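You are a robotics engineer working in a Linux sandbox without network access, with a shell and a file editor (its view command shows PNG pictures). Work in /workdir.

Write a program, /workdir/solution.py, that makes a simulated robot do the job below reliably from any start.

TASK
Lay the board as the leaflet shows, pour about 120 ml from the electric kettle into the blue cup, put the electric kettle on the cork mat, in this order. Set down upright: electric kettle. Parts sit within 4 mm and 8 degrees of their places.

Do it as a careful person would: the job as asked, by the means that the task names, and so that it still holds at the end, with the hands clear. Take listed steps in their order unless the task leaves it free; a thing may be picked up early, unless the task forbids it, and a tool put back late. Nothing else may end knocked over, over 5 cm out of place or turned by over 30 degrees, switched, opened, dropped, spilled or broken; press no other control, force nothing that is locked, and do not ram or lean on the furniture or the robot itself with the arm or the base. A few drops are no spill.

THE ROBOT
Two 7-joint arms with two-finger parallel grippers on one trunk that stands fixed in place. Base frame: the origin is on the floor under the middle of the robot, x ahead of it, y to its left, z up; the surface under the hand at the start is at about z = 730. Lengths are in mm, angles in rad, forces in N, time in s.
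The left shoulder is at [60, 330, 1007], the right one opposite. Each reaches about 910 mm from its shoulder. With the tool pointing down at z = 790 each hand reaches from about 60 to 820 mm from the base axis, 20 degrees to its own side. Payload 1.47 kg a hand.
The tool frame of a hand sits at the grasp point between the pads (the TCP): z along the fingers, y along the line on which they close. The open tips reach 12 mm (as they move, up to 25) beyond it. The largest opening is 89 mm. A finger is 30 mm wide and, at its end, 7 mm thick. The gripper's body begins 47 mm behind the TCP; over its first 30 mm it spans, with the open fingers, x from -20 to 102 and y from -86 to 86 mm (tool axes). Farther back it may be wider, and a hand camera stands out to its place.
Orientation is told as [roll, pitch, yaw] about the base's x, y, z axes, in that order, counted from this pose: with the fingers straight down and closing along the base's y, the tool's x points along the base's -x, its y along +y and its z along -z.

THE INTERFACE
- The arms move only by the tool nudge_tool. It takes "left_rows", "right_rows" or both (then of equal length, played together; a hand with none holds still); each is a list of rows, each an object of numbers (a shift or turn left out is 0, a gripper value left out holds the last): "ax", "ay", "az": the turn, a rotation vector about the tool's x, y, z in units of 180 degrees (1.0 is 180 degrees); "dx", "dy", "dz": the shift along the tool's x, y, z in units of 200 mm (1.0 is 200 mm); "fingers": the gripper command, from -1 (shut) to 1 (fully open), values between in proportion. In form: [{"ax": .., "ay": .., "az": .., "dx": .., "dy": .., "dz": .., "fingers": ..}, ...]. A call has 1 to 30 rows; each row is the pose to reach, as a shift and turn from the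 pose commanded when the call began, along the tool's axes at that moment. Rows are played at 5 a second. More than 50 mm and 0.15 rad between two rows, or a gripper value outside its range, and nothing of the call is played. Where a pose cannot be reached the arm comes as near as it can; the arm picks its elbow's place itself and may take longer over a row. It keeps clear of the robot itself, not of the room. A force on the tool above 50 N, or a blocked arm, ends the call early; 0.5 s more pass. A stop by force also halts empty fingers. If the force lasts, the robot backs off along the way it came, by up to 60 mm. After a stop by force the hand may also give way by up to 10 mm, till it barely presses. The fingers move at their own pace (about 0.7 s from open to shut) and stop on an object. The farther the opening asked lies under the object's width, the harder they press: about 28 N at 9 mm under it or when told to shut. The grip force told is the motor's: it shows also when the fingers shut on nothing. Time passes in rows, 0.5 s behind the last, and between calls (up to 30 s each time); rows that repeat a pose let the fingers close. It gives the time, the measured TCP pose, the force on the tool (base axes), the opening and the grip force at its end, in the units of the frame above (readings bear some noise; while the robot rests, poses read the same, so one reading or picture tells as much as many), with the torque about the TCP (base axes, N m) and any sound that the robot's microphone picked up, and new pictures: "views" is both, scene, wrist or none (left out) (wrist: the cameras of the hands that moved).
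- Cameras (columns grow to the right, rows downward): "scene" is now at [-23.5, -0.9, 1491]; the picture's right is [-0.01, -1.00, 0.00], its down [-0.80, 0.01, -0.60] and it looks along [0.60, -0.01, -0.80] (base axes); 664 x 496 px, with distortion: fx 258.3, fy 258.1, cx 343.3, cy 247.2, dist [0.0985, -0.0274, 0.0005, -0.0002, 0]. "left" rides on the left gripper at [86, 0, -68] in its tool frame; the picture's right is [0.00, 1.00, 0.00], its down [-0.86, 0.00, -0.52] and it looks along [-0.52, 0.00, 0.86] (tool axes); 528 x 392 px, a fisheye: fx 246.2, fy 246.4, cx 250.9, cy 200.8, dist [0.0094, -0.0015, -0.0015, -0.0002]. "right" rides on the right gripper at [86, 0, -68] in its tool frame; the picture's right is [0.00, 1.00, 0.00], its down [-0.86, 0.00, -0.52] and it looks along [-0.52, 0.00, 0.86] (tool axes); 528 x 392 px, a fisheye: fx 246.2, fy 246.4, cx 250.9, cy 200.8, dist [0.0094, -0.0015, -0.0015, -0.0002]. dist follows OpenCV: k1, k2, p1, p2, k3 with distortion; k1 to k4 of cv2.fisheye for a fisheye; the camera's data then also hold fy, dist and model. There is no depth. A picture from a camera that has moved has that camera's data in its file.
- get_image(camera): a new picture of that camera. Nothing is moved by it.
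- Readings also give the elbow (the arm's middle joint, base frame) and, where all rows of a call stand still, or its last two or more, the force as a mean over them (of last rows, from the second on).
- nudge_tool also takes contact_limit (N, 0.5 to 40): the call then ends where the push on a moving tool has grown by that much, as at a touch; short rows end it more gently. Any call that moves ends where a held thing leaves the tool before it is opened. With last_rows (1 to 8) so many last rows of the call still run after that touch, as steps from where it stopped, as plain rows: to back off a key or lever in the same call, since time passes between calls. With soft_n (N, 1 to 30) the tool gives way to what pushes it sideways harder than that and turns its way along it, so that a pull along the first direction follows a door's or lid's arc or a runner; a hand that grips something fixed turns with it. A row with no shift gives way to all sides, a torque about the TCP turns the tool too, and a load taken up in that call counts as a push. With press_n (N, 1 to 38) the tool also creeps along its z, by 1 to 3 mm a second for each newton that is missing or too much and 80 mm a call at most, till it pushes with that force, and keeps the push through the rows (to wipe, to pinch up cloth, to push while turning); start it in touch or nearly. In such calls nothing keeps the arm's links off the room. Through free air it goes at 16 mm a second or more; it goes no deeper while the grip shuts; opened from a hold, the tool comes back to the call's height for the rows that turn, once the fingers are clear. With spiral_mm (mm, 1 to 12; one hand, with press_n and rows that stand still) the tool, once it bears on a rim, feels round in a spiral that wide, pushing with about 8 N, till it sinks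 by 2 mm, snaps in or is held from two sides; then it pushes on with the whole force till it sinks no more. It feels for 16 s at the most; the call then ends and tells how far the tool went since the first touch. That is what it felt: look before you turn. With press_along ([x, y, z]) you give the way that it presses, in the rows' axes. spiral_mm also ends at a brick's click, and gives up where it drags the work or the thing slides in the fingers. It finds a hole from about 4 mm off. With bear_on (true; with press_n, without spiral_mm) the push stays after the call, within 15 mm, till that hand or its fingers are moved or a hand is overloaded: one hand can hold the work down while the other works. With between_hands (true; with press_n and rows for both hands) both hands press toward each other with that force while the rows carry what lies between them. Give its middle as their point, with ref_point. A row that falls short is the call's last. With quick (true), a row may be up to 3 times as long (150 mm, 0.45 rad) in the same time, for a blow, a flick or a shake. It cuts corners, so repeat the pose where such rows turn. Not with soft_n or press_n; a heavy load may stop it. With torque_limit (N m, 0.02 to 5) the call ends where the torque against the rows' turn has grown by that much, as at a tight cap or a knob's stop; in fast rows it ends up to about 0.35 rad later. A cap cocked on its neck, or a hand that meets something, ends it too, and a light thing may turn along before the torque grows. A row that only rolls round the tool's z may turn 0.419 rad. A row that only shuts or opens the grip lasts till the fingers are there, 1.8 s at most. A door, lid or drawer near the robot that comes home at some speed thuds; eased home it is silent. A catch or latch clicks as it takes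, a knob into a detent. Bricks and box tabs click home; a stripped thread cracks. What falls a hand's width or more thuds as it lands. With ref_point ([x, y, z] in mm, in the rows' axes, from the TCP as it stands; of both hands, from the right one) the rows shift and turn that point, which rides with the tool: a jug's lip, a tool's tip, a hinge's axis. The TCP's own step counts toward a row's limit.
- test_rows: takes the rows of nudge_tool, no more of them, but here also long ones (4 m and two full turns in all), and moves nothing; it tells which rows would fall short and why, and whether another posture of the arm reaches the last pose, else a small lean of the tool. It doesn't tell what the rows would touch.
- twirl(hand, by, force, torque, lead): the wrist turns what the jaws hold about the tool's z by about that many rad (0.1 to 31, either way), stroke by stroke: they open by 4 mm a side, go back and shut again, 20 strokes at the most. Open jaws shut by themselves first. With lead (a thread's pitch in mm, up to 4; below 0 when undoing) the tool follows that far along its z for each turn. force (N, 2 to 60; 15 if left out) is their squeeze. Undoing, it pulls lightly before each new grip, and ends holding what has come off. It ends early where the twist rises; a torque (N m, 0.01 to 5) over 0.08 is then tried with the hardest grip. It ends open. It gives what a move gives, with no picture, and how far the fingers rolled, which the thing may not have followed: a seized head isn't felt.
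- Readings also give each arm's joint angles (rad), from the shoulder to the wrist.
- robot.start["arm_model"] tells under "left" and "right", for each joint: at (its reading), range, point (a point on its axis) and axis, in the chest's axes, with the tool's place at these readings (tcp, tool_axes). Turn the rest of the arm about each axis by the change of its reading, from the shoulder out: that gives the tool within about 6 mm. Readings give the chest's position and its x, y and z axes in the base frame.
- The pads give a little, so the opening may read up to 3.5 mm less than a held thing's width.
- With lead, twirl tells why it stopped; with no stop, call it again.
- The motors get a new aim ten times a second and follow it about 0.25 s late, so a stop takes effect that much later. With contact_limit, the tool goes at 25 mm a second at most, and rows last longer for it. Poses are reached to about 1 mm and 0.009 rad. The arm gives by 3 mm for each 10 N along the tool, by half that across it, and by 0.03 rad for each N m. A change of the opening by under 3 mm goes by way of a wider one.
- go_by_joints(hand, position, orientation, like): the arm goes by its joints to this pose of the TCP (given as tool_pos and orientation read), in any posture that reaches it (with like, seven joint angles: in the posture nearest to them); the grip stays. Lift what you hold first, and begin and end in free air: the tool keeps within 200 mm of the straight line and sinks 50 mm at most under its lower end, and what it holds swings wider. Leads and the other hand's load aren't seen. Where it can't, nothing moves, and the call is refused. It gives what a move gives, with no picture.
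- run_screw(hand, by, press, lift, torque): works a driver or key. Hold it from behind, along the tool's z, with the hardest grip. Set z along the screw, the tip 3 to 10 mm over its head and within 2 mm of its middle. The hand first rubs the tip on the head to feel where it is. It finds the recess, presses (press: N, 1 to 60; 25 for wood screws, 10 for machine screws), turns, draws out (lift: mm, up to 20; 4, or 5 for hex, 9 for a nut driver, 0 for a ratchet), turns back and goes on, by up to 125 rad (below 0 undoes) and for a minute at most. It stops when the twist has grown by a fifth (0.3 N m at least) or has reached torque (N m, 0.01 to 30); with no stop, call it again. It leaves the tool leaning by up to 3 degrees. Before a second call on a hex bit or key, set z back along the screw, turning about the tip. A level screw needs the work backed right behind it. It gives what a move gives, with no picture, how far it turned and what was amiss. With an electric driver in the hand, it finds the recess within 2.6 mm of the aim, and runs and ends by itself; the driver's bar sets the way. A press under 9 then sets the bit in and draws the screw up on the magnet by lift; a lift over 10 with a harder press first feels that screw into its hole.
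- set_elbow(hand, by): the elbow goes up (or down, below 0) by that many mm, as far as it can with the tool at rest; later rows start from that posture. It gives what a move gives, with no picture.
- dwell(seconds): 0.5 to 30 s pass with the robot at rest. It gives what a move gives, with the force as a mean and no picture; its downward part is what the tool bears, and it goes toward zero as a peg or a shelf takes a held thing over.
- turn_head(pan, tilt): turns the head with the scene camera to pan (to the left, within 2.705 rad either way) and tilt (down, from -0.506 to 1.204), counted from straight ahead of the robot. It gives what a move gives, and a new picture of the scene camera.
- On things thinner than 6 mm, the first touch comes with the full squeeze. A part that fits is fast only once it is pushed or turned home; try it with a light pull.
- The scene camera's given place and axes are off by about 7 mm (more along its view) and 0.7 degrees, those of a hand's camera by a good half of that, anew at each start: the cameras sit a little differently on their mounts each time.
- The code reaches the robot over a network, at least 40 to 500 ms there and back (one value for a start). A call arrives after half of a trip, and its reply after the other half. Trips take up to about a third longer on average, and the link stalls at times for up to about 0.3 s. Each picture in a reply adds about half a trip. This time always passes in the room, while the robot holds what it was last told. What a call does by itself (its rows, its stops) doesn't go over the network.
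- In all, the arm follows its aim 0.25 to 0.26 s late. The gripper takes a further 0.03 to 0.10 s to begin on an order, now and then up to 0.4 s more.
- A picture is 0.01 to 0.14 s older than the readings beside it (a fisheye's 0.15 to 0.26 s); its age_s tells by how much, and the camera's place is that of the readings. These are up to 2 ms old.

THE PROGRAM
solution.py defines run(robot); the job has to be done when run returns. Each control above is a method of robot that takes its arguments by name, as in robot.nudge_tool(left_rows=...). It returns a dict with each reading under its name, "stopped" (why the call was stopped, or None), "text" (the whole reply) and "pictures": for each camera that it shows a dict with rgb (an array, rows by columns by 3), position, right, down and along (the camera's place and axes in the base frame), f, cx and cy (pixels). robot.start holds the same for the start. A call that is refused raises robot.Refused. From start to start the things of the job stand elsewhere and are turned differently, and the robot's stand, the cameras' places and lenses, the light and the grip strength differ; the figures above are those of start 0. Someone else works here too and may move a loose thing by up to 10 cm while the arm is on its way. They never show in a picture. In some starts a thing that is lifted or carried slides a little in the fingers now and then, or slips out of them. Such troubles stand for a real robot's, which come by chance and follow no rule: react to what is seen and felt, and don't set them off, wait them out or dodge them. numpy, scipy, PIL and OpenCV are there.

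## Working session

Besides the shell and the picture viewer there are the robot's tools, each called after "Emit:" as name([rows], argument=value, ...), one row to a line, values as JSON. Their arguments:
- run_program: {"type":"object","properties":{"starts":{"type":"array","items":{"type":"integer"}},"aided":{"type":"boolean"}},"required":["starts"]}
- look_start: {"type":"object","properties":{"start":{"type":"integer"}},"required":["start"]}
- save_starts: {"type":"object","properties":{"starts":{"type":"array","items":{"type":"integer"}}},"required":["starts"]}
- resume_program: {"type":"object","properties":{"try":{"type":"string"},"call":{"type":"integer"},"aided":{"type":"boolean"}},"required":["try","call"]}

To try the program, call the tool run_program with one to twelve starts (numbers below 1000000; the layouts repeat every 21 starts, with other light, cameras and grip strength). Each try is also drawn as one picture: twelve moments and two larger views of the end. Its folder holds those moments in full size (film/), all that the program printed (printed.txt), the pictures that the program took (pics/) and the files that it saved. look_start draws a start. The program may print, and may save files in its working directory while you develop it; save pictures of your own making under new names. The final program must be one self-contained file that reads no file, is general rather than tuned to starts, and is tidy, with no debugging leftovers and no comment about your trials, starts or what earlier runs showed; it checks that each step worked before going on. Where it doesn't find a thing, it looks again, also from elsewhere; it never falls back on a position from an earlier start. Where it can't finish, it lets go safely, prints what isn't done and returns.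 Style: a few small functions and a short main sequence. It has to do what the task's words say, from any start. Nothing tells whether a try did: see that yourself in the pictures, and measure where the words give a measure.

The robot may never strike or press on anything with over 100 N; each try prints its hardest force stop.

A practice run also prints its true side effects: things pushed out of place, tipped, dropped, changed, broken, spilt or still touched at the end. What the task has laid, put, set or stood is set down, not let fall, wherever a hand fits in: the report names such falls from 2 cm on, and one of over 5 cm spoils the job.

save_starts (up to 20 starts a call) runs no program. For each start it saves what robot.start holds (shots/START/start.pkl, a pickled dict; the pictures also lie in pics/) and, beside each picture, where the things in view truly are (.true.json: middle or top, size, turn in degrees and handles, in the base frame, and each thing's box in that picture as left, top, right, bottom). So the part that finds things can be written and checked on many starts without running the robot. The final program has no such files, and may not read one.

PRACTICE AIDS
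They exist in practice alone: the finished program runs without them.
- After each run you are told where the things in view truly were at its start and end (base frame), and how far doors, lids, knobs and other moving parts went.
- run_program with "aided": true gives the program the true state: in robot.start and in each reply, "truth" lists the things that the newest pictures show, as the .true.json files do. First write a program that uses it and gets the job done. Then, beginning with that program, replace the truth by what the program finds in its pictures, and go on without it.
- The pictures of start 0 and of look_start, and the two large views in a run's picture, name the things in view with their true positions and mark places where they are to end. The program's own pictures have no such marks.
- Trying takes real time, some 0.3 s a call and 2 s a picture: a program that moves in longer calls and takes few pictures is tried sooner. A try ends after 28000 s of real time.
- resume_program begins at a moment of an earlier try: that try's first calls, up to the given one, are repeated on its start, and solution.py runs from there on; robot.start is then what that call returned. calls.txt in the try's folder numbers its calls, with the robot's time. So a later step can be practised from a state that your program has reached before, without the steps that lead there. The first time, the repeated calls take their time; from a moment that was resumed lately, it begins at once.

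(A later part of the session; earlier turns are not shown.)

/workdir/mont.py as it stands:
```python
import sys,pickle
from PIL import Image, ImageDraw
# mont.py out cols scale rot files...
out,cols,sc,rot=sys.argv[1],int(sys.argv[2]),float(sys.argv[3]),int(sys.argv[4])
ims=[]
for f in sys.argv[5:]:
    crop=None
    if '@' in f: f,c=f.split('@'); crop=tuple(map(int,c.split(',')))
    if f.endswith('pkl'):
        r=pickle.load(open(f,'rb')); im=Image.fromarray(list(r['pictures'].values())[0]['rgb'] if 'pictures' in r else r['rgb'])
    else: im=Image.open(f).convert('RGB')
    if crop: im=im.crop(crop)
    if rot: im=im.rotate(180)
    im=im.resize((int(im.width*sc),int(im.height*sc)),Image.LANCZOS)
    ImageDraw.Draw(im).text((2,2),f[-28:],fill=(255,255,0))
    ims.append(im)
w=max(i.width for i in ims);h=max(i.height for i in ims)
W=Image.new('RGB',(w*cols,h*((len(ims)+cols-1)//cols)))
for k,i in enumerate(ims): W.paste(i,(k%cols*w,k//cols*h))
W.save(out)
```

View /workdir/pics/a.png

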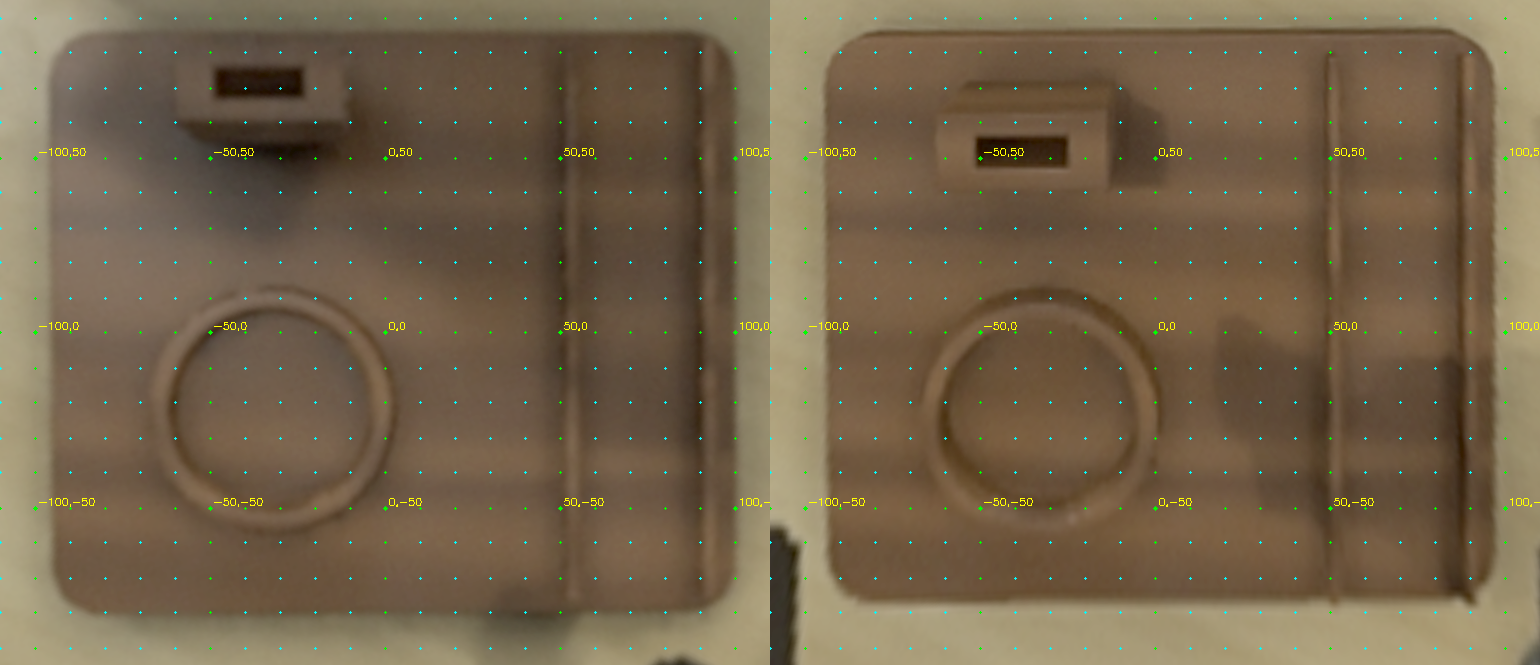

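```bash
cd /workdir; cat > dev/base1.py <<'E'
import numpy as np, cv2, pickle
from scipy.spatial.transform import Rotation as Rot
X, Y, Z = np.eye(3)
LOG=open('log.txt','w')
def log(*a):
    with np.printoptions(precision=3,suppress=True,linewidth=200): print(*a,file=LOG,flush=True)
def unit(v):
    v=np.asarray(v,float); return v/np.linalg.norm(v,axis=-1,keepdims=True)
def pose(at=(0,0,0),turn=(0,0,0)):
    T=np.eye(4); T[:3,:3]=Rot.from_rotvec(turn).as_matrix(); T[:3,3]=at; return T
def spin(axis,deg): return pose(turn=np.radians(deg)*axis)
inv=np.linalg.inv
DOWN=spin(Y,180)
def rotvec(T): return Rot.from_matrix(T[...,:3,:3]).as_rotvec()
def apply(T,P): return np.asarray(P,float)@T[:3,:3].T+T[:3,3]
def lifted(T,h): return pose(Z*h)@T
class Kin:
    def __init__(s,model,chest):
        s.at=np.array(model['at']); s.low,s.high=np.array(model['range']).T
        s.point=np.array(model['point'])+chest; s.axis=unit(model['axis'])
        s.tool=pose(np.array(model['tcp'])+chest); s.tool[:3,:3]=Rot.from_matrix(np.array(model['tool_axes']).T).as_matrix()
    def forward(s,q):
        T=np.tile(np.eye(4),(len(q),1,1)); pts=[];axs=[]
        for i in range(7):
            pts.append(T[:,:3,:3]@s.point[i]+T[:,:3,3]); axs.append(T[:,:3,:3]@s.axis[i])
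            J=np.tile(np.eye(4),(len(q),1,1)); J[:,:3,:3]=Rot.from_rotvec(np.outer(q[:,i]-s.at[i],s.axis[i])).as_matrix()
            J[:,:3,3]=s.point[i]-J[:,:3,:3]@s.point[i]; T=T@J
        return T@s.tool,np.stack(pts,1),np.stack(axs,1)
    def solve(s,goal,q,steps=40):
        for _ in range(steps):
            T,pts,axs=s.forward(q)
            e=np.hstack([(goal[:3,3]-T[:,:3,3])/300,rotvec(goal[:3,:3]@T[:,:3,:3].transpose(0,2,1))])
            J=np.concatenate([np.cross(axs,T[:,None,:3,3]-pts)/300,axs],2)
            d=(J@np.linalg.solve(J.transpose(0,2,1)@J+1e-3*np.eye(6),e[...,None]))[...,0]
            q=np.clip(q+d/np.maximum(1,np.abs(d).max(1,keepdims=True)/.5),s.low,s.high)
        return q,np.linalg.norm(e,axis=1)*300,pts
    def cost(s,q,err,pts):
        m=np.minimum(q-s.low,s.high-q)
        return err*5+(np.maximum(0,.6-m)**2).sum(1)*20+np.maximum(0,1150-pts[:,3,2])**2/1e4+np.maximum(0,900-pts[:,4,2])**2/1e3
    def best(s,path,now,n=60):
        q=np.vstack([now,s.at,np.random.default_rng(0).normal(s.at*[1,1,1,1,1,1,0],[.8,.4,.8,.4,1,.5,2],(n,7))])
        q,e,p=s.solve(path[0],q); first=q; c=s.cost(q,e,p)
        for T in path[1:]:
            q,e,p=s.solve(T,q,8); c=np.maximum(c,s.cost(q,e,p))
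        c2=c+.1*((first-now)[:,:6]**2).sum(1)+.01*(first-now)[:,6]**2; i=c2.argmin()
        return first[i],c[i]
def between(A,B,step=40,turn=.12):
    w=rotvec(inv(A)@B); d=(inv(A)@B)[:3,3]
    n=int(max(1,np.ceil(np.linalg.norm(d)/step),np.ceil(np.linalg.norm(w)/turn)))
    return [A@pose(d*i/n,w*i/n) for i in range(1,n+1)]
class Arm:
    n=0
    def __init__(s,robot,h):
        s.r=robot; s.h=h; s.last=robot.start
        s.kin=Kin(robot.start['arm_model'][h],np.array(robot.start['chest position']))
    def read(s,k): return np.array(s.last[s.h+'_'+k],float)
    @property
    def pose(s): return pose(s.read('tool_pos'),Rot.from_euler('xyz',s.read('orientation')).as_rotvec())@DOWN
    def say(s,what,T=None):
        e='' if T is None else 'err %s %.3f'%(np.round(s.pose[:3,3]-T[:3,3],1),np.linalg.norm(rotvec(inv(T)@s.pose)))
        extra=[l for l in s.last['text'].split('\n') if not l.startswith(('clock','left_','right_','chest','head'))]
        log('%.1f'%s.last['clock'],what,s.h[0],s.read('tool_pos'),e,'F',s.read('force'),'T',s.read('wrist_torque'),'gap',s.read('finger_gap'),s.read('finger_force'),s.last['stopped'] or '',extra or '')
    def follow(s,path,gap=None,**k):
        while path:
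            rows=[]
            for T in path[:30]:
                D=inv(s.pose)@T
                rows.append(dict(zip(['dx','dy','dz','ax','ay','az'],map(float,np.r_[D[:3,3]/200,rotvec(D)/np.pi]))))
                if gap is not None: rows[-1]['fingers']=float(np.clip(gap/44.5-1,-1,1))
                if np.linalg.norm(rotvec(D))>2.5: break
            s.last=s.r.nudge_tool(**{s.h+'_rows':rows},**k); path=path[len(rows):]
            if s.last['stopped']: break
        s.say('move',T)
    def move(s,T,step=40,turn=.12,**k): s.follow(between(s.pose,T,step,turn),**k)
    def grip(s,gap): s.follow([s.pose]*3,gap=gap)
    def dwell(s,t): s.last=s.r.dwell(seconds=t); s.say('dwell')
    def jump(s,*path):
        q,c=s.kin.best(path,s.read('joint angles')); T=path[0]
        log('plan',q,c)
        s.last=s.r.go_by_joints(hand=s.h,position=T[:3,3].tolist(),orientation=Rot.from_matrix((T@DOWN)[:3,:3]).as_euler('xyz').tolist(),like=q.tolist())
        s.say('jump',T); log('  q',s.read('joint angles'))
    def snap(s,c=None):
        r=s.r.get_image(camera=c or s.h); Arm.n+=1
        pickle.dump(r,open('snap%02d.pkl'%Arm.n,'wb'))
        TRUTH.update({t['name']:t for t in r.get('truth',[])})
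        return r
TRUTH={}
CAM=pose([86,0,-68])@spin(Y,-31.17)
def view(target,dist,yaw=0,pitch=0):
    return pose(target)@spin(Z,yaw)@spin(Y,-pitch)@DOWN@pose(-Z*dist)@inv(CAM)
def begin(robot):
    TRUTH.update({t['name']:t for t in robot.start.get('truth',[])})
    return Arm(robot,'left'),Arm(robot,'right')
def true(name):
    t=TRUTH[name]; T=pose(t['centre'])@spin(Z,t['yaw'])@pose(-Z*t['size'][2]/2)
    return T@pose(X*{'electric kettle':-36.5,'blue cup':-15}.get(name,0))
def tr(name):
    t=TRUTH[name]; log('   TRUE',name,t['centre'],t.get('yaw'),t.get('tilt'),t.get('now',''))
E
cat dev/base1.py > solution.py; cat >> solution.py <<'E'
def run(robot):
    L,R=begin(robot)
    # pitch: 0 = from above, 90 = from behind; camera on the lid's side
    for r,z,pitch in [(85,185,0),(143,160,0),(136,168,45),(140,130,60)]:
        K=true('electric kettle')
        G=K@pose([r,0,z])@spin(Y,pitch)@DOWN
        pre=G@pose(-Z*60)
        log('=== grasp',r,z,pitch)
        try:
            if r==85: R.jump(lifted(pre,80),pre,G)
            else: R.move(lifted(pre,30))
        except robot.Refused as e: log(e); continue
        R.move(pre,gap=70); R.move(G,15,contact_limit=8); R.move(G); R.dwell(2); R.grip(0)
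        R.move(lifted(G,15),3); R.dwell(2); R.snap('scene'); tr('electric kettle')
        R.move(lifted(G,40),3); R.dwell(2); R.snap(); tr('electric kettle');R.dwell(5); R.snap('scene'); tr('electric kettle'); tr('kettle switch')
        R.move(G,3); R.grip(70); R.move(pre); R.move(lifted(pre,30)); R.snap('scene'); tr('electric kettle')
E
```

```text
(no output)
```

Emit:
run_program(starts=[7], aided=true)

```text
start 7: the program ran to its end; ended at 149 s after 76 calls; force stops 0; side effects: none; picture: runs/005_start7/film.png
truly, at the start (base frame, mm): serving board middle [395.0, 11.0, 750.0], turned 122.0 degrees; drink stick middle [311.0, 285.0, 790.0], turned -85.0 degrees; long teaspoon middle [369.0, 205.0, 757.0], turned 5.0 degrees; blue cup middle [314.0, 394.0, 774.0], turned 20.0 degrees; electric kettle middle [601.0, -349.0, 831.0], turned -85.0 degrees; cork mat middle [312.0, -258.0, 734.0], turned -17.0 degrees; kettle lid middle [598.0, -314.0, 924.0], turned to -0.0 degrees (shut 0.0, open 82.0); crockery board middle [361.0, 290.0, 748.0], turned -85.0 degrees; cup middle [614.0, -117.0, 767.0], turned -86.0 degrees; kettle switch middle [606.0, -405.0, 929.0], turned to -0.0 degrees (shut 0.0, open 14.0); saucer middle [613.0, -100.0, 741.0], turned -90.0 degrees; silver sachet middle [587.0, 48.0, 733.0]
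truly, at the end (base frame, mm): serving board middle [395.0, 11.0, 750.0], turned 122.0 degrees; drink stick middle [311.0, 285.0, 790.0], turned -85.0 degrees; long teaspoon middle [369.0, 205.0, 757.0], turned 5.0 degrees; blue cup middle [314.0, 394.0, 774.0], turned 20.0 degrees; electric kettle middle [598.0, -351.0, 831.0], turned -84.0 degrees; cork mat middle [312.0, -258.0, 734.0], turned -17.0 degrees; kettle switch middle [605.0, -408.0, 929.0], turned to 0.0 degrees (shut 0.0, open 14.0); kettle lid middle [595.0, -317.0, 924.0], turned to -0.0 degrees (shut 0.0, open 82.0); crockery board middle [361.0, 290.0, 748.0], turned -85.0 degrees; car leaflet middle [609.0, -852.0, 729.0], its own corners [[746.0, -733.0, 729.0], [451.0, -762.0, 729.0], [471.0, -971.0, 729.0], [767.0, -942.0, 730.0]], 100% lying open; cup middle [614.0, -117.0, 767.0], turned -86.0 degrees; saucer middle [613.0, -100.0, 741.0], turned -90.0 degrees
truly, parts that move: kettle lid turns from 0 (shut) to 82 (open) degrees: -0 at the start, -0 to -0 on the way, -0 at the end; kettle switch turns from 0 (shut) to 14 (open) degrees: -0 at the start, -0 to -0 on the way, 0 at the end
```

```bash
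cd /workdir; cat $(ls -d runs/* | tail -1)/log.txt | cut -c1-260
```

```text
=== grasp 85 185 0
plan [-0.042  0.25  -0.096  1.478  0.024  1.415 -1.797] 2.2323674796438844e-11
2.6 jump r [ 605.7 -396.5 1054.5] err [0.5 0.8 0. ] 0.005 F [ 0.  -0.7  0. ] T [-0.06 -0.01  0.03] gap 89.1 0.1  
  q [-0.021  0.255 -0.119  1.471  0.028  1.421 -1.798]
4.6 move r [ 604.3 -398.1  973.9] err [-0.9 -0.8 -0.6] 0.003 F [ 0.2 -0.4  0.3] T [-0.01 -0.01  0.01] gap 69.8 0.1  ["right joints allow a turn about the tool's z of: [5.411, -1.222]"]
7.7 move r [ 606.4 -397.2  914.2] err [ 1.2  0.1 -0.3] 0.008 F [ 0.2 -0.4  0. ] T [0.03 0.   0.  ] gap 69.8 0.0  ["right joints allow a turn about the tool's z of: [5.411, -1.222]"]
8.6 move r [ 605.2 -397.3  914.5] err [-0.  0.  0.] 0.004 F [-0.4 -0.1 -0.3] T [-0.02 -0.01 -0.01] gap 69.8 0.0  ["right joints allow a turn about the tool's z of: [5.411, -1.222]"]
11.3 dwell r [ 605.3 -397.3  914.4]  F [-0.6 -0.5  0.3] T [0.01 0.   0.03] gap 69.8 0.1  
13.0 move r [ 605.4 -397.4  914.5] err [ 0.1 -0.1  0.1] 0.000 F [ 0.8  0.5 -0.1] T [-0.01 -0.29 -0.03] gap 44.0 22.9  ["right joints allow a turn about the tool's z of: [5.411, -1.222]"]
14.9 move r [ 604.9 -396.9  926.5] err [-0.3  0.4 -3. ] 0.007 F [-0.7  0.2 -8.3] T [-0.16 -0.05 -0.04] gap 44.0 22.5  ["right joints allow a turn about the tool's z of: [5.411, -1.222]"]
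17.6 dwell r [ 604.9 -396.8  926.6]  F [-0.8  0.1 -7.4] T [-0.15 -0.01 -0.03] gap 44.0 22.9  
   TRUE electric kettle [602.0, -355.0, 841.0] -85.0 5 
20.7 move r [ 605.9 -398.   957.8] err [ 0.7 -0.7  3.3] 0.007 F [ 0.3  0.6 -8.4] T [-0.19  0.03  0.03] gap 44.0 22.3  ["right joints allow a turn about the tool's z of: [5.411, -1.222]"]
23.4 dwell r [ 605.7 -398.   957.8]  F [ 0.1 -0.8 -7.4] T [-0.13  0.01 -0.01] gap 44.0 22.2  
   TRUE electric kettle [604.0, -378.0, 868.0] -85.0 20 
29.4 dwell r [ 605.7 -398.   957.8]  F [ 0.  -0.4 -7. ] T [-0.11 -0.05  0.01] gap 44.0 22.8  
   TRUE electric kettle [604.0, -378.0, 868.0] -85.0 20 
   TRUE kettle switch [606.0, -397.0, 979.0] None None -0.0
33.5 move r [ 604.2 -397.2  914.8] err [-1.   0.1  0.3] 0.010 F [ 0.5 -0.8 -4.5] T [ 0.   -0.04 -0.03] gap 44.0 23.0  ["right joints allow a turn about the tool's z of: [5.411, -1.222]"]
35.8 move r [ 604.4 -395.8  916.2] err [0.2 1.4 1.4] 0.000 F [ 0.  -0.1  0.5] T [0.   0.01 0.  ] gap 69.8 0.1  ["right joints allow a turn about the tool's z of: [5.411, -1.222]"]
37.1 move r [ 606.2 -396.4  972.6] err [ 1.   0.9 -1.9] 0.008 F [-0.4  0.3 -0.3] T [ 0.03 -0.01 -0.01] gap 69.8 0.0  ["right joints allow a turn about the tool's z of: [5.411, -1.222]"]
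38.1 move r [ 606.6 -398.1 1005.2] err [ 1.4 -0.8  0.7] 0.009 F [-0.3 -0.1  0.4] T [-0.02  0.   -0.01] gap 69.8 0.0  ["right joints allow a turn about the tool's z of: [5.411, -1.222]"]
   TRUE electric kettle [600.0, -349.0, 831.0] -84.0 0 
=== grasp 143 160 0
39.6 move r [ 610.2 -454.3  978.9] err [-0.9  0.6 -0.6] 0.007 F [-0.6  0.   0. ] T [-0.02  0.01  0.01] gap 69.8 0.1  ["right joints allow a turn about the tool's z of: [5.585, -1.222]"]
41.2 move r [ 610.7 -455.8  951.5] err [-0.4 -0.9  2. ] 0.002 F [-0.4 -0.3  0. ] T [-0.02  0.   -0.04] gap 69.8 0.0  ["right joints allow a turn about the tool's z of: [5.585, -1.222]"]
44.5 move r [ 610.7 -454.7  888.6] err [-0.4  0.2 -0.9] 0.002 F [-0.5 -0.7  0.9] T [-0.01 -0.03 -0.02] gap 69.8 0.1  ["right joints allow a turn about the tool's z of: [5.585, -1.222]"]
45.5 move r [ 611.2 -455.2  888.9] err [ 0.1 -0.3 -0.6] 0.007 F [ 0.  -0.3  0.5] T [-0.04  0.01 -0.01] gap 69.8 0.0  ["right joints allow a turn about the tool's z of: [5.585, -1.222]"]
48.2 dwell r [ 611.3 -455.1  889.3]  F [0.6 0.4 0.3] T [ 0.01  0.01 -0.02] gap 69.8 0.0  
49.9 move r [ 611.1 -455.3  889.1] err [-0.2 -0.2 -0.2] 0.002 F [ 0.8 -0.4  0. ] T [ 0.01  0.   -0.06] gap 37.1 22.4  ["right joints allow a turn about the tool's z of: [5.585, -1.222]"]
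51.8 move r [ 611.1 -454.3  903.1] err [-0.   0.6 -1.4] 0.007 F [ 0.6  1.9 -5.7] T [-0.14 -0.06 -0.04] gap 37.1 22.8  ["right joints allow a turn about the tool's z of: [5.585, -1.222]"]
54.5 dwell r [ 611.  -454.4  903. ]  F [-0.1  2.4 -6.4] T [-0.13 -0.05 -0.03] gap 37.1 22.7  
   TRUE electric kettle [600.0, -353.0, 839.0] -84.0 4 
57.5 move r [ 611.6 -455.   930.7] err [ 0.5 -0.1  1.2] 0.007 F [ 0.2  1.1 -5.9] T [-0.17  0.02  0.02] gap 37.1 23.1  ["right joints allow a turn about the tool's z of: [5.585, -1.222]"]
60.2 dwell r [ 611.5 -455.6  931.4]  F [-0.4  0.2 -4.8] T [-0.1  -0.01  0.03] gap 37.1 22.7  
   TRUE electric kettle [602.0, -366.0, 855.0] -84.0 12 
66.2 dwell r [ 611.5 -455.6  931.4]  F [-0.1 -0.3 -5.4] T [-0.07 -0.01 -0.02] gap 37.1 22.4  
   TRUE electric kettle [602.0, -366.0, 855.0] -84.0 12 
   TRUE kettle switch [605.0, -400.0, 963.0] None None -0.0
70.0 move r [ 611.1 -455.3  890.7] err [-0.  -0.4  1.2] 0.005 F [-0.5 -2.4 -2.4] T [ 0.07 -0.09  0.  ] gap 37.1 22.5  ["right joints allow a turn about the tool's z of: [5.585, -1.222]"]
72.4 move r [ 611.  -454.6  891.7] err [-0.1  0.7  1. ] 0.003 F [ 0.5 -0.3 -0.2] T [-0.01 -0.02 -0.03] gap 69.7 0.0  ["right joints allow a turn about the tool's z of: [5.585, -1.222]"]
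73.5 move r [ 610.  -455.9  948.2] err [-1.1 -1.  -1.3] 0.003 F [-0.4  0.6  0.2] T [0.01 0.01 0.01] gap 69.7 0.0  ["right joints allow a turn about the tool's z of: [5.585, -1.222]"]
75.3 move r [ 612.6 -454.7  979. ] err [ 1.5  0.2 -0.5] 0.001 F [0.9 0.5 0.7] T [ 0.04 -0.01  0.01] gap 69.7 0.1  ["right joints allow a turn about the tool's z of: [5.411, -1.222]"]
   TRUE electric kettle [600.0, -350.0, 831.0] -84.0 0 
=== grasp 136 168 45
78.5 move r [ 614.  -490.2  970.3] err [-0.8  0.9  0.4] 0.006 F [ 0.9 -0.2  0.6] T [0.   0.01 0.03] gap 69.7 0.1  ["right joints allow a turn about the tool's z of: [5.411, -0.873]"]
79.5 move r [ 614.2 -490.1  938.9] err [-0.6  1.  -1. ] 0.006 F [-0.3  0.2 -0.1] T [ 0.03 -0.01  0.03] gap 69.7 0.0  ["right joints allow a turn about the tool's z of: [5.411, -0.873]"]
82.6 move r [ 610.8 -450.5  898.1] err [ 0.4 -1.5  0.6] 0.004 F [-0.9 -0.3  0.1] T [-0.06 -0.03  0.  ] gap 69.7 0.0  ["right joints allow a turn about the tool's z of: [5.585, -0.873]"]
84.2 move r [ 610.7 -449.4  896.9] err [ 0.3 -0.4 -0.6] 0.006 F [0.1 0.3 0.4] T [-0.02 -0.01 -0.01] gap 69.7 0.1  ["right joints allow a turn about the tool's z of: [5.585, -0.873]"]
86.9 dwell r [ 610.7 -449.4  897. ]  F [-0.2 -0.1  0.5] T [ 0.    0.   -0.02] gap 69.7 0.0  
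89.0 move r [ 610.8 -449.6  897. ] err [ 0.1 -0.2  0. ] 0.000 F [-1.  -0.6  0.5] T [0.01 0.3  0.18] gap 37.8 23.1  ["right joints allow a turn about the tool's z of: [5.585, -0.873]"]
91.0 move r [ 610.4 -447.6  910.1] err [-0.   1.4 -2.4] 0.007 F [ 0.5  1.6 -6.1] T [-0.18  0.   -0.02] gap 37.8 22.7  ["right joints allow a turn about the tool's z of: [5.585, -0.873]"]
93.7 dwell r [ 610.5 -447.7  910.4]  F [-0.1  1.9 -5.9] T [-0.09  0.03  0.02] gap 37.8 23.2  
   TRUE electric kettle [601.0, -353.0, 839.0] -84.0 4 
96.8 move r [ 610.4 -449.7  937.1] err [-0.  -0.7 -0.4] 0.006 F [ 1.2  0.9 -5.2] T [-0.14  0.    0.  ] gap 37.8 23.0  ["right joints allow a turn about the tool's z of: [5.411, -0.873]"]
99.5 dwell r [ 610.5 -449.5  937.3]  F [-0.3 -0.5 -4. ] T [-0.1  -0.04  0.01] gap 37.8 22.5  
   TRUE electric kettle [602.0, -367.0, 855.0] -84.0 12 
105.5 dwell r [ 610.5 -449.4  937.3]  F [-1.2 -0.6 -4.4] T [-0.07  0.04 -0.03] gap 37.8 23.2  
   TRUE electric kettle [602.0, -367.0, 855.0] -84.0 12 
   TRUE kettle switch [605.0, -401.0, 963.0] None None -0.0
109.3 move r [ 609.8 -449.1  897.9] err [-0.6 -0.1  0.4] 0.006 F [ 0.3 -1.1 -3.2] T [-0.05  0.01 -0.03] gap 37.8 22.9  ["right joints allow a turn about the tool's z of: [5.585, -0.873]"]
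111.0 move r [ 609.7 -449.1  898.7] err [-0.1  0.   0.8] 0.001 F [0.2 0.2 0.3] T [ 0.   -0.01  0.01] gap 70.6 0.0  ["right joints allow a turn about the tool's z of: [5.585, -0.873]"]
112.1 move r [ 614.5 -490.3  939.1] err [-0.3  0.8 -0.8] 0.003 F [-0.4  0.   0.4] T [ 0.    0.01 -0.01] gap 70.6 0.0  ["right joints allow a turn about the tool's z of: [5.411, -0.873]"]
113.1 move r [ 614.4 -491.2  970.3] err [-0.4 -0.1  0.4] 0.004 F [ 0.4 -0.4 -0.4] T [ 0.01 -0.01  0.  ] gap 70.6 0.0  ["right joints allow a turn about the tool's z of: [5.411, -0.873]"]
   TRUE electric kettle [599.0, -350.0, 831.0] -84.0 0 
=== grasp 140 130 60
115.0 move r [ 614.6 -505.   919.6] err [-0.7 -0.4  0.1] 0.006 F [-0.5  0.3  0.9] T [-0.01  0.    0.01] gap 70.6 0.1  ["right joints allow a turn about the tool's z of: [5.236, -0.873]"]
115.9 move r [ 616.2 -504.3  890.7] err [0.9 0.3 1.2] 0.006 F [ 0.5 -0.4  1.1] T [-0.08  0.    0.03] gap 70.6 0.1  ["right joints allow a turn about the tool's z of: [5.411, -0.873]"]
119.0 move r [ 610.4 -453.4  858.7] err [ 0.6 -0.5 -0.8] 0.005 F [ 0.2 -0.7  0.8] T [-0.04 -0.01 -0.02] gap 70.6 0.1  ["right joints allow a turn about the tool's z of: [5.411, -1.396]"]
119.9 move r [ 610.4 -452.5  859.6] err [0.6 0.4 0.1] 0.005 F [ 0.3 -0.7  0.1] T [ 0.01 -0.02  0.01] gap 70.6 0.1  ["right joints allow a turn about the tool's z of: [5.585, -0.698]"]
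122.7 dwell r [ 610.4 -452.6  859.5]  F [0.6 0.7 0.1] T [-0.02 -0.02 -0.03] gap 70.6 0.0  
124.4 move r [ 610.1 -452.6  859.2] err [-0.3  0.  -0.3] 0.009 F [-1.  -0.5 -0.4] T [0.04 0.06 0.16] gap 33.5 23.1  ["right joints allow a turn about the tool's z of: [5.585, -0.698]"]
126.3 move r [ 610.3 -452.3  874.7] err [0.5 0.6 0.2] 0.002 F [ 0.   2.1 -4.5] T [-0.09  0.    0.01] gap 33.5 22.8  ["right joints allow a turn about the tool's z of: [5.411, -0.873]"]
129.0 dwell r [ 610.2 -452.8  875.3]  F [ 0.1 -0.7 -5.3] T [-0.03  0.01  0.02] gap 33.5 22.8  
   TRUE electric kettle [599.0, -354.0, 840.0] -84.0 4 
131.8 move r [ 610.3 -453.7  899.8] err [ 0.5 -0.8  0.3] 0.002 F [-1.3  1.6 -5.6] T [-0.04  0.01  0.01] gap 33.5 23.5  ["right joints allow a turn about the tool's z of: [5.411, -0.873]"]
134.5 dwell r [ 610.3 -453.9  899.6]  F [-0.6  0.8 -4.8] T [-0.04  0.03  0.01] gap 33.5 23.0  
   TRUE electric kettle [600.0, -362.0, 853.0] -84.0 11 
140.6 dwell r [ 610.3 -453.9  899.6]  F [ 0.4  0.9 -4.2] T [-0.03  0.02 -0.02] gap 33.5 23.0  
   TRUE electric kettle [600.0, -362.0, 853.0] -84.0 11 
   TRUE kettle switch [604.0, -398.0, 960.0] None None -0.0
144.4 move r [ 609.7 -453.5  860.1] err [-0.1 -0.6  0.6] 0.005 F [ 0.6 -1.2 -3.5] T [ 0.03 -0.05 -0.02] gap 33.5 23.1  ["right joints allow a turn about the tool's z of: [5.585, -0.698]"]
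146.1 move r [ 609.9 -453.1  859.7] err [ 0.2  0.4 -0.4] 0.000 F [-0.8 -0.3 -0.3] T [-0.03 -0.03  0.05] gap 70.5 0.2  ["right joints allow a turn about the tool's z of: [5.585, -0.698]"]
147.2 move r [ 614.9 -504.   888.7] err [-0.4  0.6 -0.8] 0.010 F [-0.2  0.1  0.6] T [-0.01  0.01  0.  ] gap 69.9 0.1  ["right joints allow a turn about the tool's z of: [5.411, -0.873]"]
148.1 move r [ 614.5 -505.4  919.3] err [-0.8 -0.8 -0.2] 0.004 F [-1.1  0.7 -0.3] T [ 0.05 -0.01  0.  ] gap 69.9 0.1  ["right joints allow a turn about the tool's z of: [5.236, -0.873]"]
   TRUE electric kettle [598.0, -351.0, 831.0] -84.0 0 
```

```bash
cd /workdir; python3 - <<'E'
s=open('dev/base1.py').read()
s=s.replace("'chest','head'))]","'chest','head','right joints allow','left joints allow'))]")
s=s.replace("        s.say('move',T)","        if s.last['stopped'] or np.linalg.norm(s.pose[:3,3]-T[:3,3])>5: s.say('move',T)")
open('dev/base1.py','w').write(s)
E
cat dev/base1.py > solution.py; cat >> solution.py <<'E'
def run(robot):
    L,R=begin(robot)
    for r,z,pitch in [(144,125,45),(144,125,30),(144,135,0),(144,110,55)]:
        K=true('electric kettle')
        G=K@pose([r,0,z])@spin(Z,-90)@spin(Y,90-pitch)@DOWN
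        pre=G@pose(-Z*70)
        log('=== grasp',r,z,pitch)
        try:
            if pitch==45: R.jump(lifted(pre,120),pre,G)
        except robot.Refused as e: log(e); continue
        R.move(pre,gap=50); R.move(G,15,contact_limit=8); R.move(G); R.dwell(2); R.grip(0);R.dwell(2)
        R.move(lifted(G,40),3); R.dwell(2); R.snap(); tr('electric kettle');R.dwell(10); R.snap('scene'); tr('electric kettle')
        R.move(G,3); R.grip(50); R.move(pre); R.snap('scene'); tr('electric kettle')
E
```

```text
(no output)
```

Emit:
run_program(starts=[7], aided=true)

```text
start 7: the program ran to its end; ended at 158 s after 61 calls; force stops 0; side effects: none; picture: runs/006_start7/film.png
truly, at the start (base frame, mm): serving board middle [395.0, 11.0, 750.0], turned 122.0 degrees; drink stick middle [311.0, 285.0, 790.0], turned -85.0 degrees; long teaspoon middle [369.0, 205.0, 757.0], turned 5.0 degrees; blue cup middle [314.0, 394.0, 774.0], turned 20.0 degrees; electric kettle middle [601.0, -349.0, 831.0], turned -85.0 degrees; cork mat middle [312.0, -258.0, 734.0], turned -17.0 degrees; kettle lid middle [598.0, -314.0, 924.0], turned to -0.0 degrees (shut 0.0, open 82.0); crockery board middle [361.0, 290.0, 748.0], turned -85.0 degrees; cup middle [614.0, -117.0, 767.0], turned -86.0 degrees; kettle switch middle [606.0, -405.0, 929.0], turned to -0.0 degrees (shut 0.0, open 14.0); saucer middle [613.0, -100.0, 741.0], turned -90.0 degrees; silver sachet middle [587.0, 48.0, 733.0]
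truly, at the end (base frame, mm): serving board middle [395.0, 11.0, 750.0], turned 122.0 degrees; drink stick middle [311.0, 285.0, 790.0], turned -85.0 degrees; long teaspoon middle [369.0, 205.0, 757.0], turned 5.0 degrees; blue cup middle [314.0, 394.0, 774.0], turned 20.0 degrees; electric kettle middle [616.0, -345.0, 831.0], turned -79.0 degrees; cork mat middle [312.0, -258.0, 734.0], turned -17.0 degrees; kettle switch middle [627.0, -401.0, 929.0], turned to 0.0 degrees (shut 0.0, open 14.0); kettle lid middle [610.0, -311.0, 924.0], turned to -0.0 degrees (shut 0.0, open 82.0); cup middle [614.0, -117.0, 767.0], turned -86.0 degrees; crockery board middle [361.0, 290.0, 748.0], turned -85.0 degrees; saucer middle [613.0, -100.0, 741.0], turned -90.0 degrees; car leaflet middle [609.0, -852.0, 729.0], its own corners [[746.0, -733.0, 729.0], [451.0, -762.0, 729.0], [471.0, -971.0, 729.0], [767.0, -942.0, 730.0]], 100% lying open; matt fork middle [855.0, -104.0, 806.0], turned -51.0 degrees; matt spoon middle [848.0, -102.0, 805.0], turned -35.0 degrees
truly, parts that move: kettle lid turns from 0 (shut) to 82 (open) degrees: -0 at the start, -0 to -0 on the way, -0 at the end; kettle switch turns from 0 (shut) to 14 (open) degrees: -0 at the start, -0 to -0 on the way, 0 at the end
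```

```bash
cd /workdir; R=$(ls -d runs/* | tail -1); cat $R/log.txt | cut -c1-260; python3 mont.py pics/a.png 4 0.75 0 $R/snap{01,04,07,10}.pkl  $R/snap{02,05,08,11}.pkl@130,0,658,392
```

```text
=== grasp 144 125 45
plan [-0.037 -0.25  -0.218  2.427  0.761  0.287 -1.02 ] 5.456519883084855e-06
2.7 jump r [ 561.3 -460.9 1024.5] err [ 0.2 -0.5  0.5] 0.005 F [-0.3 -0.3  0.7] T [ 0.   -0.02  0.  ] gap 89.1 0.2  
  q [-0.024 -0.25  -0.232  2.424  0.766  0.286 -1.023]
7.7 move r [ 602.7 -456.1  859.9] err [-7.7 -0.   5.4] 0.007 F [ 0.  -0.4  0.1] T [ 0.03 -0.01  0.  ] gap 49.8 0.0 stopped in row 5 (right hand): the force on the tool changed by as much as was asked; the commanded pose now lies on the row's line, as far along
11.3 dwell r [ 610.8 -456.8  853.8]  F [-1.6 -0.1 -2.9] T [-0.06 -0.09  0.03] gap 49.8 0.0  
15.7 dwell r [ 610.6 -457.2  854. ]  F [-0.5 -3.2 -1. ] T [0.48 0.21 0.16] gap 28.4 22.8  
22.1 dwell r [ 609.9 -455.7  895.8]  F [ 0.4 -0.5 -9.8] T [-1.23 -0.11 -0.01] gap 32.9 23.3  
   TRUE electric kettle [603.0, -351.0, 856.0] -82.0 9 
33.1 dwell r [ 609.9 -455.7  895.8]  F [ -0.7   0.1 -10.5] T [-1.24 -0.08  0.01] gap 32.9 23.0  
   TRUE electric kettle [603.0, -351.0, 856.0] -82.0 9 
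41.1 move r [ 563.2 -456.2  900. ] err [ 2.1  4.2 -4. ] 0.034 F [ 0.2 -0.4  0.7] T [-0.01  0.01  0.01] gap 50.1 0.1  
   TRUE electric kettle [606.0, -349.0, 831.0] -82.0 0 
=== grasp 144 125 30
49.9 dwell r [ 621.  -456.2  854.4]  F [-0.1  0.2  0.1] T [-0.03 -0.01 -0.01] gap 50.1 0.0  
54.4 dwell r [ 620.8 -456.4  854.4]  F [ 1.  -1.8 -0.1] T [-0.53  0.01 -0.18] gap 28.5 22.9  
60.6 dwell r [ 622.1 -456.5  893.6]  F [-1.1 -0.6 -9.9] T [-1.16 -0.16  0.  ] gap 34.3 23.1  
   TRUE electric kettle [609.0, -354.0, 851.0] -83.0 10 
71.6 dwell r [ 622.1 -456.5  893.7]  F [ -0.1   0.2 -10.4] T [-1.14 -0.15 -0.01] gap 34.3 23.0  
   TRUE electric kettle [609.0, -354.0, 851.0] -83.0 10 
   TRUE electric kettle [614.0, -347.0, 831.0] -87.0 0 
=== grasp 144 135 0
90.0 dwell r [ 619.3 -455.3  864.8]  F [0.3 0.4 0.4] T [-0.02 -0.04 -0.03] gap 50.3 0.1  
94.4 dwell r [ 620.7 -454.8  864.5]  F [ 1.3 -0.8  0.4] T [-0.63 -0.04 -0.02] gap 28.7 22.9  
100.6 dwell r [ 619.1 -454.8  903.2]  F [-0.4  0.8 -9.6] T [-1.2  -0.11  0.  ] gap 34.3 23.2  
   TRUE electric kettle [610.0, -353.0, 852.0] -86.0 8 
111.6 dwell r [ 619.1 -454.8  903.2]  F [ -0.7  -0.7 -10.3] T [-1.21 -0.14  0.02] gap 34.3 22.9  
   TRUE electric kettle [610.0, -353.0, 852.0] -86.0 8 
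   TRUE electric kettle [610.0, -347.0, 831.0] -85.0 0 
=== grasp 144 110 55
124.8 move r [ 604.9 -455.   861.6] err [-14.5  -0.9  22.1] 0.005 F [-0.2  1.1 -1.1] T [-0.01  0.02 -0.02] gap 49.9 0.0 stopped in row 4 (right hand): the force on the tool changed by as much as was asked; the commanded pose now lies on the row's line, as far 
128.4 dwell r [ 617.5 -453.2  839.2]  F [-0.1  0.1  0. ] T [0.02 0.   0.  ] gap 49.9 0.0  
132.8 dwell r [ 617.4 -454.7  839.6]  F [ 0.2 -2.7  1.2] T [ 0.34  0.06 -0.04] gap 28.6 23.1  
139.1 dwell r [ 619.4 -452.7  878.5]  F [ 0.   0.9 -7.9] T [-0.68  0.03  0.02] gap 29.6 22.7  
   TRUE electric kettle [618.0, -346.0, 851.0] -80.0 10 
150.1 dwell r [ 619.9 -452.9  878.4]  F [-0.2  0.9 -7.1] T [-0.69  0.02  0.07] gap 29.6 22.8  
   TRUE electric kettle [618.0, -346.0, 851.0] -80.0 10 
   TRUE electric kettle [616.0, -345.0, 831.0] -79.0 0 
```

View /workdir/pics/a.png

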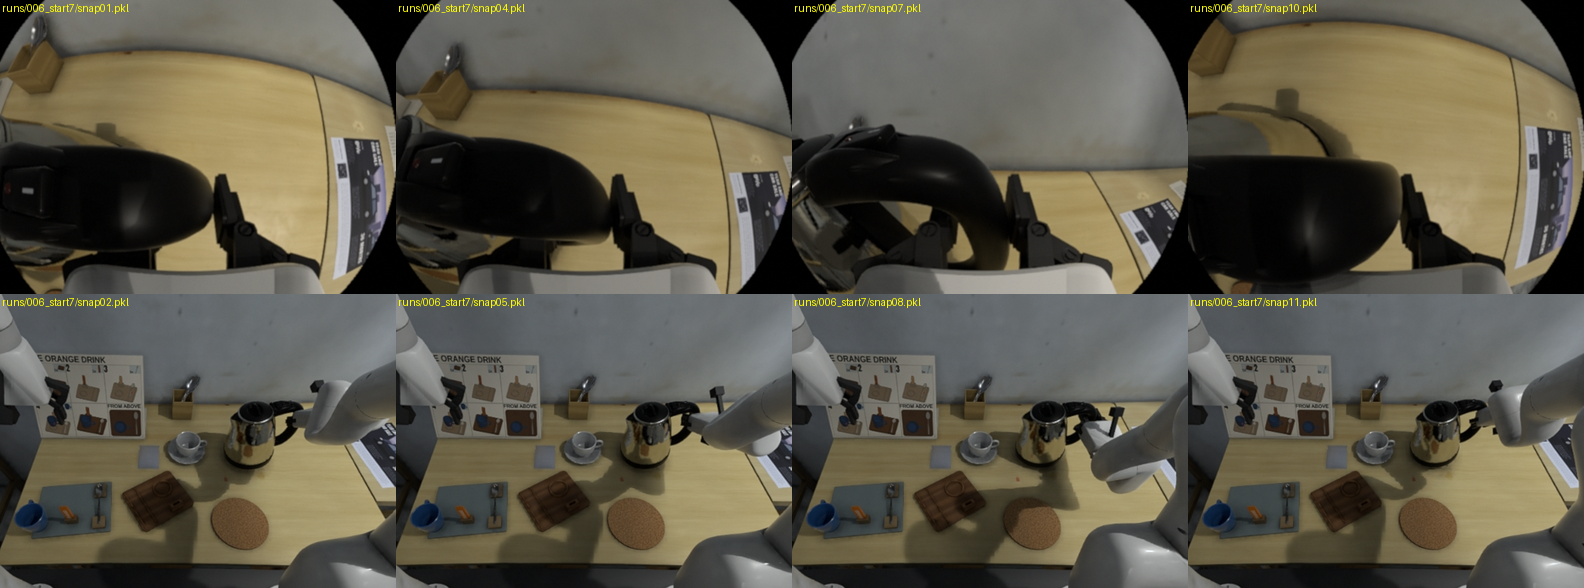

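```bash
cd /workdir; cat dev/base1.py > solution.py; cat >> solution.py <<'E'
def run(robot):
    L,R=begin(robot)
    R.move(pose([330,-450,1157])@DOWN)
    L.snap('scene')
    B=true('serving board')
    V=[view(B[:3,3],240,y,p) for y,p in [(30,10),(120,25),(210,10),(300,25)]]
    L.jump(*V)
    for T in V: L.move(T); L.snap()
    for y,p in [(270,45),(200,50)]: L.move(view(B[:3,3],280,y,p)); L.snap()
    S=true('long teaspoon'); K=true('drink stick'); C=true('blue cup')
    L.move(lifted(L.pose,100))
    L.move(view(S[:3,3],250,180,0)); L.snap()
    L.move(view(S[:3,3],250,180,31)); L.snap()
    L.move(view(S[:3,3],250,90,31)); L.snap()
    L.move(view(S[:3,3],190,90,60)); L.snap()
    L.move(view(K[:3,3]+Z*70,220,90,55)); L.snap()
    L.move(view(K[:3,3]+Z*70,250,90,31)); L.snap()
    L.move(view(K[:3,3]+Z*70,220,180,45)); L.snap()
    L.move(view(C[:3,3]+Z*70,250,180,20)); L.snap()
    L.move(view(C[:3,3]+Z*70,250,90,31)); L.snap()
    L.move(view(C[:3,3]+Z*70,250,0,31)); L.snap()
    L.move(view(C[:3,3]+Z*60,180,0,60)); L.snap()
    L.move(view(C[:3,3]+Z*70,250,0,31))
    L.move(view([740,130,820],230,0,62)); L.snap()
    L.move(view(C[:3,3]+Z*70,250,0,31))
    # finger tip depth against the table and board
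    for name,P,g in [('table',[260,100,730],0),('table',[260,100,730],30),('table',[260,100,730],78),('board',apply(B,[25,0,0]),0)]:
        T=pose(P)@spin(Z,90)@DOWN
        L.move(lifted(T,200),gap=g); L.move(lifted(T,45))
        L.move(lifted(T,5),1,contact_limit=3); log(name,g); L.dwell(1); L.snap(); L.move(lifted(T,200))
    L.move(pose([330,450,1100])@spin(Z,90)@DOWN)
    V=[view(B[:3,3],240,-y,p) for y,p in [(30,10),(120,25),(210,10),(300,25)]]
    R.jump(*V)
    for T in V: R.move(T); R.snap()
    for t in [.5,.5,.5,.5,2,2,2,2,10,10,10,10,30,30,30]: R.dwell(t)
E
```

```text
(no output)
```

Emit:
run_program(starts=[1], aided=true)

```text
start 1: the program ran to its end; ended at 283 s after 91 calls; force stops 0; side effects: none; picture: runs/007_start1/film.png
truly, at the start (base frame, mm): serving board middle [448.0, 48.0, 750.0], turned -88.0 degrees; drink stick middle [343.0, 316.0, 790.0], turned -90.0 degrees; long teaspoon middle [394.0, 231.0, 757.0], turned 0.0 degrees; blue cup middle [547.0, 304.0, 766.0], turned -91.0 degrees; electric kettle middle [672.0, -479.0, 831.0], turned -119.0 degrees; cork mat middle [379.0, -207.0, 734.0], turned 73.0 degrees; crockery board middle [393.0, 316.0, 748.0], turned -90.0 degrees; cup middle [664.0, -117.0, 767.0], turned -86.0 degrees
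truly, at the end (base frame, mm): serving board middle [367.0, 44.0, 750.0], turned -86.0 degrees; drink stick middle [343.0, 316.0, 790.0], turned -90.0 degrees; long teaspoon middle [394.0, 231.0, 757.0], turned 0.0 degrees; blue cup middle [547.0, 304.0, 766.0], turned -91.0 degrees; electric kettle middle [672.0, -479.0, 831.0], turned -119.0 degrees; cork mat middle [379.0, -207.0, 734.0], turned 73.0 degrees; silver sachet middle [637.0, 48.0, 733.0]; cup middle [664.0, -117.0, 767.0], turned -86.0 degrees; saucer middle [663.0, -100.0, 741.0], turned -90.0 degrees; crockery board middle [393.0, 316.0, 748.0], turned -90.0 degrees; serving leaflet middle [796.0, 271.0, 863.0], turned -86.0 degrees
truly, parts that move: kettle switch turns from 0 (shut) to 14 (open) degrees: -0 at the start, -0 to -0 on the way, -0 at the end; kettle lid turns from 0 (shut) to 82 (open) degrees: -0 at the start, -0 to -0 on the way, -0 at the end
```

```bash
cd /workdir; R=$(ls -d runs/* | tail -1); cat $R/log.txt | cut -c1-150; python3 mont.py pics/a.png 6 0.5 0 $R/snap{02..25}.pkl
```

```text
plan [ 0.984  0.363 -0.573  1.908  0.527  1.211 -2.459] 0.0012328156626258897
5.1 jump l [459.7  55.  871.8] err [-0.4  0.  -0.1] 0.006 F [0.  0.3 0.1] T [-0.02 -0.02  0.  ] gap 88.5 0.0  
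  q [ 0.929  0.356 -0.511  1.904  0.504  1.208 -2.445]
72.0 move l [259.5 100.5 754.5] err [-1.3  0.7  8.6] 0.003 F [-0.3  0.2  0.4] T [-0.01  0.   -0.02] gap 0.0 23.1 stopped in row 24 (left hand): the fo
table 0
73.8 dwell l [259.6 100.5 754.5]  F [0.4 0.5 0.2] T [-0.02  0.02  0.  ] gap 0.0 22.7  
83.9 move l [260.   97.5 755. ] err [-0.3 -2.7  7.2] 0.009 F [ 0.2 -0.3  0.9] T [0.   0.01 0.  ] gap 29.9 0.1 stopped in row 24 (left hand): the force
table 30
85.6 dwell l [260.1  97.6 755. ]  F [-0.3  0.2 -0.2] T [ 0.01 -0.02  0.01] gap 29.9 0.1  
97.9 move l [260.5  97.6 746.2] err [ 0.8 -3.2 -0.5] 0.006 F [-0.7 -0.5  1.2] T [-0.02 -0.02  0.  ] gap 77.4 0.0 stopped in row 30 (left hand): the fo
table 78
99.6 dwell l [260.5  97.6 746.2]  F [-0.5 -0.2  0.3] T [ 0.01 -0.05 -0.02] gap 77.4 0.1  
110.0 move l [450.1  23.8 766.6] err [ 0.8  0.8 22.6] 0.002 F [ 0.4  0.1 -0.5] T [0.   0.03 0.01] gap 0.0 22.0 stopped in row 11 (left hand): the forc
board 0
111.9 dwell l [450.2  23.9 766.6]  F [-0.9  0.4  0.1] T [-0.01  0.01  0.  ] gap 0.0 21.4  
plan [ 0.825  0.474 -0.248  1.698  0.479  1.197 -2.25 ] 5.292486446278058e-05
119.5 jump r [460.4  42.  871. ] err [ 0.3  1.  -0.9] 0.005 F [ 1.5 -0.2 -0.9] T [-0.04 -0.01 -0.02] gap 88.4 0.0  
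  q [ 0.813  0.478 -0.23   1.693  0.468  1.196 -2.241]
133.6 dwell r [435.9  29.  871. ]  F [ 0.   0.  -1.2] T [ 0.01 -0.01  0.  ] gap 88.4 0.0  
134.8 dwell r [435.9  29.  871. ]  F [-0.1 -0.4 -0.9] T [-0.02  0.02  0.  ] gap 88.4 0.0  
136.1 dwell r [435.9  28.9 871. ]  F [-0.1  0.1  0.3] T [-0.02  0.    0.01] gap 88.4 0.1  
137.3 dwell r [435.9  29.  871. ]  F [ 0.2  0.1 -0.3] T [-0.01  0.02  0.01] gap 88.4 0.1  
140.0 dwell r [435.9  29.  871. ]  F [0.  0.1 0.3] T [-0.02 -0.02  0.01] gap 88.4 0.1  
142.7 dwell r [435.9  29.  871. ]  F [0.  0.3 0.5] T [ 0.03 -0.02 -0.01] gap 88.4 0.2  
145.4 dwell r [435.9  29.  871. ]  F [ 0.3  0.6 -0.7] T [-0.05 -0.01 -0.04] gap 88.4 0.1  
148.2 dwell r [435.9  29.  871. ]  F [-0.6 -1.2  0.1] T [ 0.03 -0.01  0.  ] gap 88.4 0.0  
158.9 dwell r [435.9  29.  871. ]  F [0.3 1.  0.3] T [-0.03  0.03 -0.01] gap 88.4 0.1  
169.6 dwell r [435.9  29.  871. ]  F [-1.2  0.8  0.4] T [ 0.02  0.03 -0.01] gap 88.4 0.1  
180.3 dwell r [435.9  29.  871. ]  F [-0.9  0.5  1. ] T [ 0.01 -0.01  0.01] gap 88.4 0.0  
191.1 dwell r [435.9  29.  871. ]  F [-0.3  0.7 -0.6] T [0.01 0.01 0.01] gap 88.4 0.0  
221.8 dwell r [435.9  29.  871. ]  F [-0.3  0.8 -0.3] T [0.02 0.04 0.  ] gap 88.4 0.2  
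252.5 dwell r [435.9  28.9 871. ]  F [ 0.7 -0.2 -0.5] T [-0.01  0.02 -0.02] gap 88.4 0.0  
283.2 dwell r [435.9  29.  871. ]  F [ 0.   0.1 -0.3] T [ 0.01 -0.03  0.02] gap 88.4 0.0  
```

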